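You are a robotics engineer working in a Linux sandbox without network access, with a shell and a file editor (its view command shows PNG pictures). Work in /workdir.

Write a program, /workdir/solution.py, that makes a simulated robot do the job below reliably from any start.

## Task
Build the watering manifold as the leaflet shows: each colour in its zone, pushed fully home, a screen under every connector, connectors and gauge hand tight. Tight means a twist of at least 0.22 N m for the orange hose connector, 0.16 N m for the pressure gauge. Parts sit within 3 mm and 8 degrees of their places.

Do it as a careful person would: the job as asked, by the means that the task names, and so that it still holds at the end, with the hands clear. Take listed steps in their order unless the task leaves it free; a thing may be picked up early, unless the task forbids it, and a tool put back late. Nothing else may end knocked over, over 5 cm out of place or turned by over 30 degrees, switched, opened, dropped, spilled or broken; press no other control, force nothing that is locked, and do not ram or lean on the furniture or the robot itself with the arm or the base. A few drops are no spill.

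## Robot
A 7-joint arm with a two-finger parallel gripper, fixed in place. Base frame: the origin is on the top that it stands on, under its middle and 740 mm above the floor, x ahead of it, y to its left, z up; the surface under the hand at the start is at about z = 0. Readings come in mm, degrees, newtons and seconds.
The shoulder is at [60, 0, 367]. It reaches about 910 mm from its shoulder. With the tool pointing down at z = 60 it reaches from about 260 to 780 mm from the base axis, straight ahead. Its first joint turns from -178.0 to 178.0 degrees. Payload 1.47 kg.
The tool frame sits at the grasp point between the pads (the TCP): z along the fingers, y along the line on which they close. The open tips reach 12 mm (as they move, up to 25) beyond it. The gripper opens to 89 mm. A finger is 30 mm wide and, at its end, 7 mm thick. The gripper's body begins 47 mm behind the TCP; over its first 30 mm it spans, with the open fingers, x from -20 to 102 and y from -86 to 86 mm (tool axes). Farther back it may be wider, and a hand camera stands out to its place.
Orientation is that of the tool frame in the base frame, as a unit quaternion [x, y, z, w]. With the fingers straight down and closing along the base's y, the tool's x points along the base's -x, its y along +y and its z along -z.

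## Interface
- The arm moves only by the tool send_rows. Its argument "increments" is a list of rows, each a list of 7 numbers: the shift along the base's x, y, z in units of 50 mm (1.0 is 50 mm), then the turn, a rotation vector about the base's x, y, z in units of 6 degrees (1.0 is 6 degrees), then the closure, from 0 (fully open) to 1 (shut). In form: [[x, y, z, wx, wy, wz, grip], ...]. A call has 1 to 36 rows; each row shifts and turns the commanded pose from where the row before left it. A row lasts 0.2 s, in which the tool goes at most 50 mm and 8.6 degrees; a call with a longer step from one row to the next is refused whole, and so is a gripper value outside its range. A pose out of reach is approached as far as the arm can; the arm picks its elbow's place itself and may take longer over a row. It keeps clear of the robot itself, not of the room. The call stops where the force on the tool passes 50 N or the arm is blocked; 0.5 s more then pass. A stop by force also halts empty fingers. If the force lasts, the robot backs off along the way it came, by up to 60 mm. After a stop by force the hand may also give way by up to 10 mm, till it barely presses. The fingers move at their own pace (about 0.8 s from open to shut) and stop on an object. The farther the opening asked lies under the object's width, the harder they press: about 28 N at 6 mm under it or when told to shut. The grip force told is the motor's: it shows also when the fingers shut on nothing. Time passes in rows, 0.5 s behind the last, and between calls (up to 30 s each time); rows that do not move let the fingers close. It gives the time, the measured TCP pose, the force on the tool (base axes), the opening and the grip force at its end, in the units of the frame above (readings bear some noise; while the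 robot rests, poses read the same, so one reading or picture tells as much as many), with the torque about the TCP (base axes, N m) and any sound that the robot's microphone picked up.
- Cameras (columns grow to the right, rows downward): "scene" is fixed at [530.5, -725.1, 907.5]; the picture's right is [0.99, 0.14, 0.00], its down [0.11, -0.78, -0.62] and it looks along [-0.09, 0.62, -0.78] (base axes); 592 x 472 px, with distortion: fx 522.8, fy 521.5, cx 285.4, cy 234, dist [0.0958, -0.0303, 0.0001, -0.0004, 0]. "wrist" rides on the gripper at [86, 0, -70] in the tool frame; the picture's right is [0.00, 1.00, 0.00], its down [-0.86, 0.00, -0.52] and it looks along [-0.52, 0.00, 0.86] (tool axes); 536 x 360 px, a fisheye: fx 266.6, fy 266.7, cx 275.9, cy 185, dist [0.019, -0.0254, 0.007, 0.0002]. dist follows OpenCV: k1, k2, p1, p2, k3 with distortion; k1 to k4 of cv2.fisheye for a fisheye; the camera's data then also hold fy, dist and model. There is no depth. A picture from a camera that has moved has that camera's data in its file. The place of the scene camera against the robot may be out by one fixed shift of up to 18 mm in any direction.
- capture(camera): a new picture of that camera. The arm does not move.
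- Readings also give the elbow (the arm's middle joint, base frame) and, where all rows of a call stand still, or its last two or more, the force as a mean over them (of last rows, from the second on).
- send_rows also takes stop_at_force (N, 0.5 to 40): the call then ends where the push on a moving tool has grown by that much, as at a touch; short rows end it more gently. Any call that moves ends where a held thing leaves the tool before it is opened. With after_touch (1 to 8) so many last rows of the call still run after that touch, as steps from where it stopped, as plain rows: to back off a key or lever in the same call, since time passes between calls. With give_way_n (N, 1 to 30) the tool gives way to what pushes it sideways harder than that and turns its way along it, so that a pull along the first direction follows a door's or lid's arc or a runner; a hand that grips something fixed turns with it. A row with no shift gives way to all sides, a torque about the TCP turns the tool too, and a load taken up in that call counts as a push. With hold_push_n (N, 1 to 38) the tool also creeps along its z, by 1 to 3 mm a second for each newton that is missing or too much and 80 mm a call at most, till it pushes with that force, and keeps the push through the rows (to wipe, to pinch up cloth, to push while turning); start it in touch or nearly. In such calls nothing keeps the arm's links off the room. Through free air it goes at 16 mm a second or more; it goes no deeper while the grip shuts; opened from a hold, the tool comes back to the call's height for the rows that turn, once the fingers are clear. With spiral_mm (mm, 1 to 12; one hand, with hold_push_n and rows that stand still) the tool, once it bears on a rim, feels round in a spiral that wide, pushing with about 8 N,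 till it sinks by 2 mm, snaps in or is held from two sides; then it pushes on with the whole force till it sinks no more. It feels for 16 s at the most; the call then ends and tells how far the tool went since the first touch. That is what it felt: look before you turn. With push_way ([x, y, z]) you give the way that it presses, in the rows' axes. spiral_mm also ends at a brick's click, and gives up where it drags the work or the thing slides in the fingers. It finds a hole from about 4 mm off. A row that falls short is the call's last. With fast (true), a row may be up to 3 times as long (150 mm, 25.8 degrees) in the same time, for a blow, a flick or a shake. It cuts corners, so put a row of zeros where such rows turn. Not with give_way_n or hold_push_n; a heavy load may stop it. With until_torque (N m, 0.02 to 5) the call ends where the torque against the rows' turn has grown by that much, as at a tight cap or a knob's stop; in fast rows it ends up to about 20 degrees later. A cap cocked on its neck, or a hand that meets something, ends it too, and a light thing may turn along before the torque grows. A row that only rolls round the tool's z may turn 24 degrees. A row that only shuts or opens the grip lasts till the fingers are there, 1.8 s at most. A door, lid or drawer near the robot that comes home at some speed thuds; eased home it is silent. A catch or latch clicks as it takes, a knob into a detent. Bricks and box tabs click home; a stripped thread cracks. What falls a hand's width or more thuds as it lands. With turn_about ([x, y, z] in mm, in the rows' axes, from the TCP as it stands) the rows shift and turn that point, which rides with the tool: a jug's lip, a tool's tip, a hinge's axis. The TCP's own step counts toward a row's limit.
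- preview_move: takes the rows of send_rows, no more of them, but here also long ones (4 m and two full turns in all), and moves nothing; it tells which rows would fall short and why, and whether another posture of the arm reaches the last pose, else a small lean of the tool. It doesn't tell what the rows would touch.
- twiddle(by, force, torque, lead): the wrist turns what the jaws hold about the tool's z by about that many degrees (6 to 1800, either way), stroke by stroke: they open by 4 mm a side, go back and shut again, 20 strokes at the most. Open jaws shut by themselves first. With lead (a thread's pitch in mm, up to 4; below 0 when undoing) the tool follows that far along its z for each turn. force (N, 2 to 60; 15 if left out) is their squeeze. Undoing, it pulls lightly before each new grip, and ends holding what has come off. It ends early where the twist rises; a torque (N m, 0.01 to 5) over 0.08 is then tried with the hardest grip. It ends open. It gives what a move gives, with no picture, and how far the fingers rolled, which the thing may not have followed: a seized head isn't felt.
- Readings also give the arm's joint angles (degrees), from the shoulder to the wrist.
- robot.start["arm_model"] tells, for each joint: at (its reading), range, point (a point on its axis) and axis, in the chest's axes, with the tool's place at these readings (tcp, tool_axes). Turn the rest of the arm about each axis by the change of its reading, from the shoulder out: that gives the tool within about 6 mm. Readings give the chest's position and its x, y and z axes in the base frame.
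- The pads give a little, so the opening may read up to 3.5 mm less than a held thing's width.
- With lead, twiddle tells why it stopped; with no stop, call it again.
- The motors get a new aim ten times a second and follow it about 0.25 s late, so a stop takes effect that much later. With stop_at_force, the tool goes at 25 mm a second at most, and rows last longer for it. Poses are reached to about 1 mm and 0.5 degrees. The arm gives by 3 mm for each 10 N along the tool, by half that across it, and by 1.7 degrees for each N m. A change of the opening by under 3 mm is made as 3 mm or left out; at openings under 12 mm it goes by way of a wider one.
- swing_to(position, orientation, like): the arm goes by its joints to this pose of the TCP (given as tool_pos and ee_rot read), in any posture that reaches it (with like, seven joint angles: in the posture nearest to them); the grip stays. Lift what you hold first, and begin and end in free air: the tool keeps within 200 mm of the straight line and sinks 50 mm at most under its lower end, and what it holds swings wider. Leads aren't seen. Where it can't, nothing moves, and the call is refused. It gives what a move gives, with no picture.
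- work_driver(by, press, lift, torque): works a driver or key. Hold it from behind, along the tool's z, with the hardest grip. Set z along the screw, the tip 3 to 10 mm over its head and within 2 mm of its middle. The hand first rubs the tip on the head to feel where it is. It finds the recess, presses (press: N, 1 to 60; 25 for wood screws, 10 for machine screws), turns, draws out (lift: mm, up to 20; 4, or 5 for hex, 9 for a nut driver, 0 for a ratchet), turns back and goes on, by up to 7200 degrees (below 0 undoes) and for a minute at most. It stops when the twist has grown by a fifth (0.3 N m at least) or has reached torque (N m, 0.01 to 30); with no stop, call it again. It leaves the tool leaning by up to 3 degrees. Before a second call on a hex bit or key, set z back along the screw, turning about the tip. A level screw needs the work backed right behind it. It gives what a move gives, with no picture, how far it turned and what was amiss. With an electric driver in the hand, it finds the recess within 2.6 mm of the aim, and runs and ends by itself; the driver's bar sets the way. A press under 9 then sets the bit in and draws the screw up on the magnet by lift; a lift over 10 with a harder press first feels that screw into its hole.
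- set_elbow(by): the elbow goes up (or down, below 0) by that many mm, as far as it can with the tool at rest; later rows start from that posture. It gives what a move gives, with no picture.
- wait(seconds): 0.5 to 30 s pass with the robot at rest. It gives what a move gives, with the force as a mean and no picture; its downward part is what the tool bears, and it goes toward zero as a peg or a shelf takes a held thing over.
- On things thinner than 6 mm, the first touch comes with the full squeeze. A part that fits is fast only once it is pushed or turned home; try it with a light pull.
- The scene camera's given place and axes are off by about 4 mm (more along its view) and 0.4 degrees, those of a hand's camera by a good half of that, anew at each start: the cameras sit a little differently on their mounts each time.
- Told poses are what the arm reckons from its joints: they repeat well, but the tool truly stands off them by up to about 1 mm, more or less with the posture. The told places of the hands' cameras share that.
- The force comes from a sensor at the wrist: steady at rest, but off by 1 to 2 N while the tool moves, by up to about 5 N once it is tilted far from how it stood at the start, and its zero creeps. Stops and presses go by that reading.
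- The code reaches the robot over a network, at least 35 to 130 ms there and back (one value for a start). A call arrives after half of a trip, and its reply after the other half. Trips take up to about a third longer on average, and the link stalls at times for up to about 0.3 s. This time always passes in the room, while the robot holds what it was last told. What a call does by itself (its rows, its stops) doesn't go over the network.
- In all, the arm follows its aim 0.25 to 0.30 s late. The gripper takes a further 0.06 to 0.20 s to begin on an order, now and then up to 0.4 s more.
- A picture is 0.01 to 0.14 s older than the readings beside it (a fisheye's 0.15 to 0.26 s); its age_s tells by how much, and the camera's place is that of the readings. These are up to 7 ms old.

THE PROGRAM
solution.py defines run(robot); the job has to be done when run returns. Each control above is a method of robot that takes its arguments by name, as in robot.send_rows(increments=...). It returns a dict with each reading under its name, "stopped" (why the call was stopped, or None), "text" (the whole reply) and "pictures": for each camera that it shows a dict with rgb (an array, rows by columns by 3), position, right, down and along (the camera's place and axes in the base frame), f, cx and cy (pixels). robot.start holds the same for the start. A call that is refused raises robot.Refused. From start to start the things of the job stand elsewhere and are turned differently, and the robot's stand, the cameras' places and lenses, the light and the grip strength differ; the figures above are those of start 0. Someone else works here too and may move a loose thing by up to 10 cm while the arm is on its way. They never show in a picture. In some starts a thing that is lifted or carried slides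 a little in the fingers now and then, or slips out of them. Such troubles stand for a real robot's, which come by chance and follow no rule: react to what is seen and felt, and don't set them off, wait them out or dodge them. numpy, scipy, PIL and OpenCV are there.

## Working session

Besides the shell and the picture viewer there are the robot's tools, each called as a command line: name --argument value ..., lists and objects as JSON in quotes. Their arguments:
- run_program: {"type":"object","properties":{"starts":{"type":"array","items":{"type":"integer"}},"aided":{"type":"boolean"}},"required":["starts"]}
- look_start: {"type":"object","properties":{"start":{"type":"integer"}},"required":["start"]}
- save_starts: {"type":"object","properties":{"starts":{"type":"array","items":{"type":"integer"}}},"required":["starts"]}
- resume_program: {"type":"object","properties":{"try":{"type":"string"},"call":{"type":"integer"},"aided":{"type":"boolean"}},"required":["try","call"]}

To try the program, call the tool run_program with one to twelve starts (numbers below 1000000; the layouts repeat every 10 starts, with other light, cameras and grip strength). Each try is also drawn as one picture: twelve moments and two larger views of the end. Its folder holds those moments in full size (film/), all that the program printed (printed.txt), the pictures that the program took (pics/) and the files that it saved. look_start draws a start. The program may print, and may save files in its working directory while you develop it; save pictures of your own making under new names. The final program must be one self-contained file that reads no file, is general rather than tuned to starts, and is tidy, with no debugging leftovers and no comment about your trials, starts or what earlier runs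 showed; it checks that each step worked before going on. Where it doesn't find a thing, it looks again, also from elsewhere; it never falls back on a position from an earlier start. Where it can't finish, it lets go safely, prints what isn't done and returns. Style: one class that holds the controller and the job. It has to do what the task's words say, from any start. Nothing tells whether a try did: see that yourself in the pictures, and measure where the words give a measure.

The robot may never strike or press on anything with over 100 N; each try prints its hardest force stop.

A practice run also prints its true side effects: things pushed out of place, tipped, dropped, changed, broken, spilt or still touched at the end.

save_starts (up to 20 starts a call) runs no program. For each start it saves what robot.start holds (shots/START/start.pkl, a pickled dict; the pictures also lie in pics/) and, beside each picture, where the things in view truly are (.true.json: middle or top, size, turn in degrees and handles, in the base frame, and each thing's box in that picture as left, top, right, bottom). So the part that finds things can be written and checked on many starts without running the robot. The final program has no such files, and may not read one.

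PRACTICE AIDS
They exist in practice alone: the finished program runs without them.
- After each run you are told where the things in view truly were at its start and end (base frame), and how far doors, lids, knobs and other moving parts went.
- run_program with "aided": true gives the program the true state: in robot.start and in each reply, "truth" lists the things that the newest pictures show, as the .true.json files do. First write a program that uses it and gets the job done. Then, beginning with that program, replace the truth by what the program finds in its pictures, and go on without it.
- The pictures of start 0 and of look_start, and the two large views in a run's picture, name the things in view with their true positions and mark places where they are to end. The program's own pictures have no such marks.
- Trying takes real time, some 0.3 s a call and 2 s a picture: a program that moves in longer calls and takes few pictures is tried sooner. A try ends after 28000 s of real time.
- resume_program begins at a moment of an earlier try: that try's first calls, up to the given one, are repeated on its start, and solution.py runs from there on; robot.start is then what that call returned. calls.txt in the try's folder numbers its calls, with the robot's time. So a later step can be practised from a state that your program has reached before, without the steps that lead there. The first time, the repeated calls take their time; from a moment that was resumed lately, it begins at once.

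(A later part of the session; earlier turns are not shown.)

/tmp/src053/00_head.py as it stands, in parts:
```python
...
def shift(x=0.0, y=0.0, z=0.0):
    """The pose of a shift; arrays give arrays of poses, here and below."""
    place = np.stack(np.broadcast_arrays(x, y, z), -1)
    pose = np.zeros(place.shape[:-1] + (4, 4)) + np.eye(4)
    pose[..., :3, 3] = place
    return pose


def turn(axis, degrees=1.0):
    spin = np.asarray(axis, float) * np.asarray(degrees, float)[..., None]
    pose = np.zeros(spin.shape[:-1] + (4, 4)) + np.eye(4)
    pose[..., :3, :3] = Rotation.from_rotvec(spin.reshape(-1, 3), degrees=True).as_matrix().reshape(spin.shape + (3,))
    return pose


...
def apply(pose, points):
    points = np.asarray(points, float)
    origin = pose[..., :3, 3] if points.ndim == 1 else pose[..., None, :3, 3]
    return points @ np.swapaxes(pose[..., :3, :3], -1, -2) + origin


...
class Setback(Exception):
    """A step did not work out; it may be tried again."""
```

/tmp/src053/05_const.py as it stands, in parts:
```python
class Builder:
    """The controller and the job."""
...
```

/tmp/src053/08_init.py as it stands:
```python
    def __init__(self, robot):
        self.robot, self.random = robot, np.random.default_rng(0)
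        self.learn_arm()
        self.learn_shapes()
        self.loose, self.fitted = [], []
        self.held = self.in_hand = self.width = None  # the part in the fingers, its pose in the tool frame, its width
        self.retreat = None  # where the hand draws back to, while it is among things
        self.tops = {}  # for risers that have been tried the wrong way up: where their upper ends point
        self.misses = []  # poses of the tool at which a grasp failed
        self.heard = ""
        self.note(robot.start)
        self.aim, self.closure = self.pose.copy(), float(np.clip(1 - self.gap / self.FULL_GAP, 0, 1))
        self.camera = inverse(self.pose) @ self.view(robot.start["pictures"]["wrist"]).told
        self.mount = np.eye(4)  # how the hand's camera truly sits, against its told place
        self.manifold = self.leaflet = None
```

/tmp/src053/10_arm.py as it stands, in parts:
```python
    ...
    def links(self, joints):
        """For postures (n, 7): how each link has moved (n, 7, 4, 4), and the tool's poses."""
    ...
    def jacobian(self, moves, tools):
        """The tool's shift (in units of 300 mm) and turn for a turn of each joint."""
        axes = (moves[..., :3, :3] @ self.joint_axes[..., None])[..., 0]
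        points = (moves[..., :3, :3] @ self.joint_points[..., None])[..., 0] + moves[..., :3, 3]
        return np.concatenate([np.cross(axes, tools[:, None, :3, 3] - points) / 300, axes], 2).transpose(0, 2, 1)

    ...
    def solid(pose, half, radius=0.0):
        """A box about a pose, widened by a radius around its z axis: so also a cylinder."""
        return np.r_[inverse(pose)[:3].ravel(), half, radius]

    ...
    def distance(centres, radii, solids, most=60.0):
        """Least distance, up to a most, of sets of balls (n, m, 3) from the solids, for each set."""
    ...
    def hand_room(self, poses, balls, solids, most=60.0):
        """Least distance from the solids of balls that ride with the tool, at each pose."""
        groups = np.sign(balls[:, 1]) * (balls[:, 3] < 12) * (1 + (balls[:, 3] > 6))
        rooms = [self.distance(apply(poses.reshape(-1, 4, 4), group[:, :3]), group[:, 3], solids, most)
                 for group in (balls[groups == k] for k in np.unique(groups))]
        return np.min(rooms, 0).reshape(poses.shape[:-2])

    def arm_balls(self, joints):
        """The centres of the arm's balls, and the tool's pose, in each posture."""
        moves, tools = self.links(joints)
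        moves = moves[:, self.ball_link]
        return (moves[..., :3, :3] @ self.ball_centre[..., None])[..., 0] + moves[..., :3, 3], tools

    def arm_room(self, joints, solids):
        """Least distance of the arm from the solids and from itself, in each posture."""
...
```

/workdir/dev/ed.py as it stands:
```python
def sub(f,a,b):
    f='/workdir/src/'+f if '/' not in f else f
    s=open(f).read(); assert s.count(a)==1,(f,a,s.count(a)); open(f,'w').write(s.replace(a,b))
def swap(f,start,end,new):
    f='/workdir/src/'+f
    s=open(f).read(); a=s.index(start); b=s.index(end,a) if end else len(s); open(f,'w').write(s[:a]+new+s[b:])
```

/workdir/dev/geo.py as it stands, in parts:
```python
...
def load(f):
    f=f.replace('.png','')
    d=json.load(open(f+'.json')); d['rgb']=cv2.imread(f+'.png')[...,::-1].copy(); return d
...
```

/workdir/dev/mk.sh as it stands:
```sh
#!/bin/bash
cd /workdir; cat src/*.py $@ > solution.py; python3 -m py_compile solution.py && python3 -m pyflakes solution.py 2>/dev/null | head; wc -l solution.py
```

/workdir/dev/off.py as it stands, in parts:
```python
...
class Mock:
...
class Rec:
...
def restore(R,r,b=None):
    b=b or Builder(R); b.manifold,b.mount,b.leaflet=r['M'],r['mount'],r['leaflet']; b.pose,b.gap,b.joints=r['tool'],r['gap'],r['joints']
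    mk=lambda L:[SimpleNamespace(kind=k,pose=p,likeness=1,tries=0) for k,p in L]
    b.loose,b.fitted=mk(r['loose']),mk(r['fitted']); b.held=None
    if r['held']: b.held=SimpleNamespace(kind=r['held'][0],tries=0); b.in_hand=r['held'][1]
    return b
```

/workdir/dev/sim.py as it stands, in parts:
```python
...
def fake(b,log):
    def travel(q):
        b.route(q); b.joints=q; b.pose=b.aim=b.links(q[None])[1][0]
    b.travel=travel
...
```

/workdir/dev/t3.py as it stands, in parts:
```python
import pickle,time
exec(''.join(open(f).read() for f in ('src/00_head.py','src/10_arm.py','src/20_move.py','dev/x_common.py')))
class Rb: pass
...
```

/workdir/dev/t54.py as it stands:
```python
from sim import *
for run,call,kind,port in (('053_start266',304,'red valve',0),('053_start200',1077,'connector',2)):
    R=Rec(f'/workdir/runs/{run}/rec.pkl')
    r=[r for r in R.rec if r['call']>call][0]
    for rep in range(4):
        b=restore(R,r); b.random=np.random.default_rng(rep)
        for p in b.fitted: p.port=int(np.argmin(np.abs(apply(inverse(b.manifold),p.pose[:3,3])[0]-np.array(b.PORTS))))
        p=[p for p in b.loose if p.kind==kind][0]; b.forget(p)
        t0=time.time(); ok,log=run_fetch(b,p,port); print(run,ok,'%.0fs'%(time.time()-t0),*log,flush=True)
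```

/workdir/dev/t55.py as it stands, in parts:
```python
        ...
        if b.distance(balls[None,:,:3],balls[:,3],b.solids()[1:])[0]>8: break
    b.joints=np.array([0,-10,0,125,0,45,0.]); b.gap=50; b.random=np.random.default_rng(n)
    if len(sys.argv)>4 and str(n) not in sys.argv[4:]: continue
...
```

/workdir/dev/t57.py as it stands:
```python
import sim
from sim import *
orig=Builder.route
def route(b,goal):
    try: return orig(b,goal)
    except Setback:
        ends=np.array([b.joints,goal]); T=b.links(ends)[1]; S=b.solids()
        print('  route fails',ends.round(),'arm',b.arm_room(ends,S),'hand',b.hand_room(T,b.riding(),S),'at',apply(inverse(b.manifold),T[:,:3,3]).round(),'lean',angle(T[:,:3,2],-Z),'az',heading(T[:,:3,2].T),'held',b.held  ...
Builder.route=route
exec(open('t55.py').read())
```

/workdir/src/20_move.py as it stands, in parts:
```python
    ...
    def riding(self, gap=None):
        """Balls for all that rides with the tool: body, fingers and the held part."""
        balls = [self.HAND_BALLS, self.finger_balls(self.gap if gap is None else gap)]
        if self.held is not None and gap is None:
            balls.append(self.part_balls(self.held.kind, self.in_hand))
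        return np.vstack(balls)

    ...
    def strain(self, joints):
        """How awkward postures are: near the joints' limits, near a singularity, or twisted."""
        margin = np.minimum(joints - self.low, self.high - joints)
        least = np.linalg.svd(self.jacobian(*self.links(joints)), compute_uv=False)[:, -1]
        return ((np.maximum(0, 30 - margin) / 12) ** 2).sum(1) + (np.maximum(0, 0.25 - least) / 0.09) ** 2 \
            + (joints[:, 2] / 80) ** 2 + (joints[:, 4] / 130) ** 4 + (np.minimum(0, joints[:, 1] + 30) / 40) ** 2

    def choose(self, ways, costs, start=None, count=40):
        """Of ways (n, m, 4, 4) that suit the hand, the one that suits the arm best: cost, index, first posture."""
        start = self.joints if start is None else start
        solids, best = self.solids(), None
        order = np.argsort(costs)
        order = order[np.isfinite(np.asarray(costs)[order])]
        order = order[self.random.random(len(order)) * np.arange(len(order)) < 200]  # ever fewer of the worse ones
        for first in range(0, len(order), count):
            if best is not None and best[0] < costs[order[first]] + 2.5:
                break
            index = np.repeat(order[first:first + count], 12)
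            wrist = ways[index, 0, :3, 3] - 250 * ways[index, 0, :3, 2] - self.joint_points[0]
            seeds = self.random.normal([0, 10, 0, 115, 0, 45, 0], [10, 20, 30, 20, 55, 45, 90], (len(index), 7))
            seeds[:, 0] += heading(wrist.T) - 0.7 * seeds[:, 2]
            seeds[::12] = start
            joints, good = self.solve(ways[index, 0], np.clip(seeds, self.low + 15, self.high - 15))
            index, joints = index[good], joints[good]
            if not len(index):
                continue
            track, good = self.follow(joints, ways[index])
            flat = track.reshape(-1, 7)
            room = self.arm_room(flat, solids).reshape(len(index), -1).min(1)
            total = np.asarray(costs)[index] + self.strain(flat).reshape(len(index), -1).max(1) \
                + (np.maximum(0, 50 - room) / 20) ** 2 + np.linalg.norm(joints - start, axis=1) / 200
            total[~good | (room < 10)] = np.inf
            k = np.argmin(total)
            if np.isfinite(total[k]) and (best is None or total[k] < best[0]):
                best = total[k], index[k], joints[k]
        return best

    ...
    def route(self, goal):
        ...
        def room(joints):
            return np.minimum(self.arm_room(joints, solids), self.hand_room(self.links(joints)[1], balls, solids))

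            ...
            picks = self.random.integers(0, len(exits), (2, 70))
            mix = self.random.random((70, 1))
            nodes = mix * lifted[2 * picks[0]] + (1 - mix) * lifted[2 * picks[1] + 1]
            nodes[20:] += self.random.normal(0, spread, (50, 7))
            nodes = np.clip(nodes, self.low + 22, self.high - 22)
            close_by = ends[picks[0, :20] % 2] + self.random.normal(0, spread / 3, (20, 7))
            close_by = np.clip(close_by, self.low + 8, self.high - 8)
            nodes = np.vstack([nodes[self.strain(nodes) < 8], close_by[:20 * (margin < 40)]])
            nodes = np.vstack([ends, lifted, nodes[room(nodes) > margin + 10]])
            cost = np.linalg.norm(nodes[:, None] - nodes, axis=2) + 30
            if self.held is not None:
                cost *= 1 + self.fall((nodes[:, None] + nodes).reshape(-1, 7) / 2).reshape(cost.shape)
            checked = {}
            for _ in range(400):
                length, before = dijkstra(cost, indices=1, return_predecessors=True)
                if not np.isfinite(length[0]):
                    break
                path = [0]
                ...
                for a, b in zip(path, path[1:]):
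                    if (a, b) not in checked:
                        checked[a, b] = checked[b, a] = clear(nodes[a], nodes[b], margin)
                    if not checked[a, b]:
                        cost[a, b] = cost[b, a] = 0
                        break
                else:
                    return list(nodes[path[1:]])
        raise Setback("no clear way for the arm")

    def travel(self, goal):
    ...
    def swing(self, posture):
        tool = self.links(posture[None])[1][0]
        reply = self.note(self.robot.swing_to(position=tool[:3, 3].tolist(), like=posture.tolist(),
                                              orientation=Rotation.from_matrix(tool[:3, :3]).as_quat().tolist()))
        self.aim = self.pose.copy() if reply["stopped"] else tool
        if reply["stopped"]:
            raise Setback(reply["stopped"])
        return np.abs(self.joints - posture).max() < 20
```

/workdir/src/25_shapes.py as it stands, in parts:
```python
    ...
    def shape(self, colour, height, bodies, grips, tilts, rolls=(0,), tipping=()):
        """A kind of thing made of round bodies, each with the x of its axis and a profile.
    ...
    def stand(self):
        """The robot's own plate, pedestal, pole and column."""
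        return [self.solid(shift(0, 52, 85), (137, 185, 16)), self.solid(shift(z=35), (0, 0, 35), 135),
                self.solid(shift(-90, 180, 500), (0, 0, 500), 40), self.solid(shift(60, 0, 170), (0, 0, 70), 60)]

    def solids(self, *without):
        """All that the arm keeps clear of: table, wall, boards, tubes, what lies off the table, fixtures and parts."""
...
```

```bash
cd /workdir/dev && export OMP_NUM_THREADS=1 OPENBLAS_NUM_THREADS=1; python3 - <<'E'
from ed import *
sub('08_init.py','''        self.heard = ""
''','''        self.trail = []  # the postures that the arm has last swung to
        self.dead_ends = []  # postures to which no way was found
        self.heard = ""
''')
sub('20_move.py','''            total[~good | (room < 10)] = np.inf
''','''            total += sum(10 * (np.abs(joints - posture)[:, :6].max(1) < 30) for posture in self.dead_ends)
            total[~good | (room < 10)] = np.inf
''')
sub('20_move.py','''            nodes = np.vstack([ends, lifted, nodes[room(nodes) > margin + 10]])
''','''            nodes = np.vstack([ends, lifted, *self.trail, nodes[room(nodes) > margin + 10]])
''')
sub('20_move.py','''        raise Setback("no clear way for the arm")
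''','''        self.dead_ends.append(goal)
        raise Setback("no clear way for the arm")
''')
sub('20_move.py','''        self.aim = self.pose.copy() if reply["stopped"] else tool
''','''        self.aim, self.trail = self.pose.copy() if reply["stopped"] else tool, [*self.trail[-5:], posture]
''')
sub('/workdir/dev/sim.py','b.route(q); b.joints=q;','b.trail=(b.trail+b.route(q))[-6:]; b.joints=q;')
sub('/workdir/dev/t55.py','b.gap=50;','b.gap=50; b.trail=[]; b.dead_ends=[];')
E
./mk.sh; (timeout 560 python3 t55.py 3 near 120 > /tmp/near.txt 2>&1 &); timeout 500 python3 t57.py 2 near 130 39 87 129;  timeout 300 python3 t54.py; sleep 200;  grep '!\|bad\|Error' /tmp/near.txt | cut -c1-250; tail -1 /tmp/near.txt
```

```text
1638 solution.py
  route fails [[  56.   29.   -4.  163.  123.  -25.   56.]
 [  -7.  -67. -105.  177.  -91.   56.  -51.]] arm [46.2  18.76] hand [30.86 16.62] at [[236. 106.  86.]
 [267. 194.  91.]] lean [33.92 15.  ] az [-83.59  35.23] held False
39 start222 screen [242. 176.] r 245 True 40s !no clear way for t take(lean 59 b59 w24) put(tilt 0 drop 0  take(lean 0 b0 w24)
87 start16 screen [233. 195.] r 241 True 21s take(lean 53 b53 w10) put(tilt 0 drop 0  take(lean 0 b0 w24)
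  route fails [[   9.   50.   29.  149.  118.  -56.  -55.]
 [  -8.  -63. -102.  177.  -89.   51.  -46.]] arm [60.   17.53] hand [35.69 21.04] at [[254. 121.  79.]
 [268. 205.  96.]] lean [47.84 15.  ] az [-106.99   27.35] held False
  route fails [[ 10.  49.  27. 149. 119. -55. -56.]
 [-64.  -7.  15. 176.  53.  21.  32.]] arm [60.   20.33] hand [35.69 14.23] at [[254. 121.  79.]
 [265. 209.  91.]] lean [47.84 15.  ] az [-106.99   47.35] held False
  route fails [[ 10.  49.  27. 149. 119. -55. -56.]
 [ 54.  41. -93. 172.  84.  57.  15.]] arm [60.   20.22] hand [35.69 14.23] at [[254. 121.  79.]
 [265. 209.  91.]] lean [47.84 15.  ] az [-106.99   47.35] held False
129 start222 screen [254. 198.] r 246 False 66s !no clear way for t !no clear way for t !no clear way for t
bad 1 of 130
053_start266 True 19s take(lean 24 b85 w26) put(tilt 89 drop 0 at [ 200. -330.]) take(lean 14 b75 w38)
053_start266 True 17s take(lean 22 b81 w26) put(tilt 89 drop 0 at [ 200. -330.]) take(lean 14 b75 w38)
053_start266 True 18s take(lean 25 b80 w26) put(tilt 89 drop 0 at [ 200. -330.]) take(lean 14 b75 w38)
053_start266 True 18s take(lean 23 b87 w26) put(tilt 89 drop 0 at [ 200. -330.]) take(lean 17 b75 w38)
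053_start200 True 7s take(lean 52 b52 w16) put(tilt 0 drop 0 at [  50. -330.]) take(lean 0 b0 w34)
053_start200 True 7s take(lean 46 b46 w16) put(tilt 0 drop 0 at [  50. -330.]) take(lean 0 b0 w34)
053_start200 True 7s take(lean 47 b47 w16) put(tilt 0 drop 0 at [  50. -330.]) take(lean 0 b0 w34)
053_start200 True 7s take(lean 44 b44 w16) put(tilt 0 drop 0 at [  50. -330.]) take(lean 0 b0 w34)
bad 0 of 120
bad 0 of 120
```

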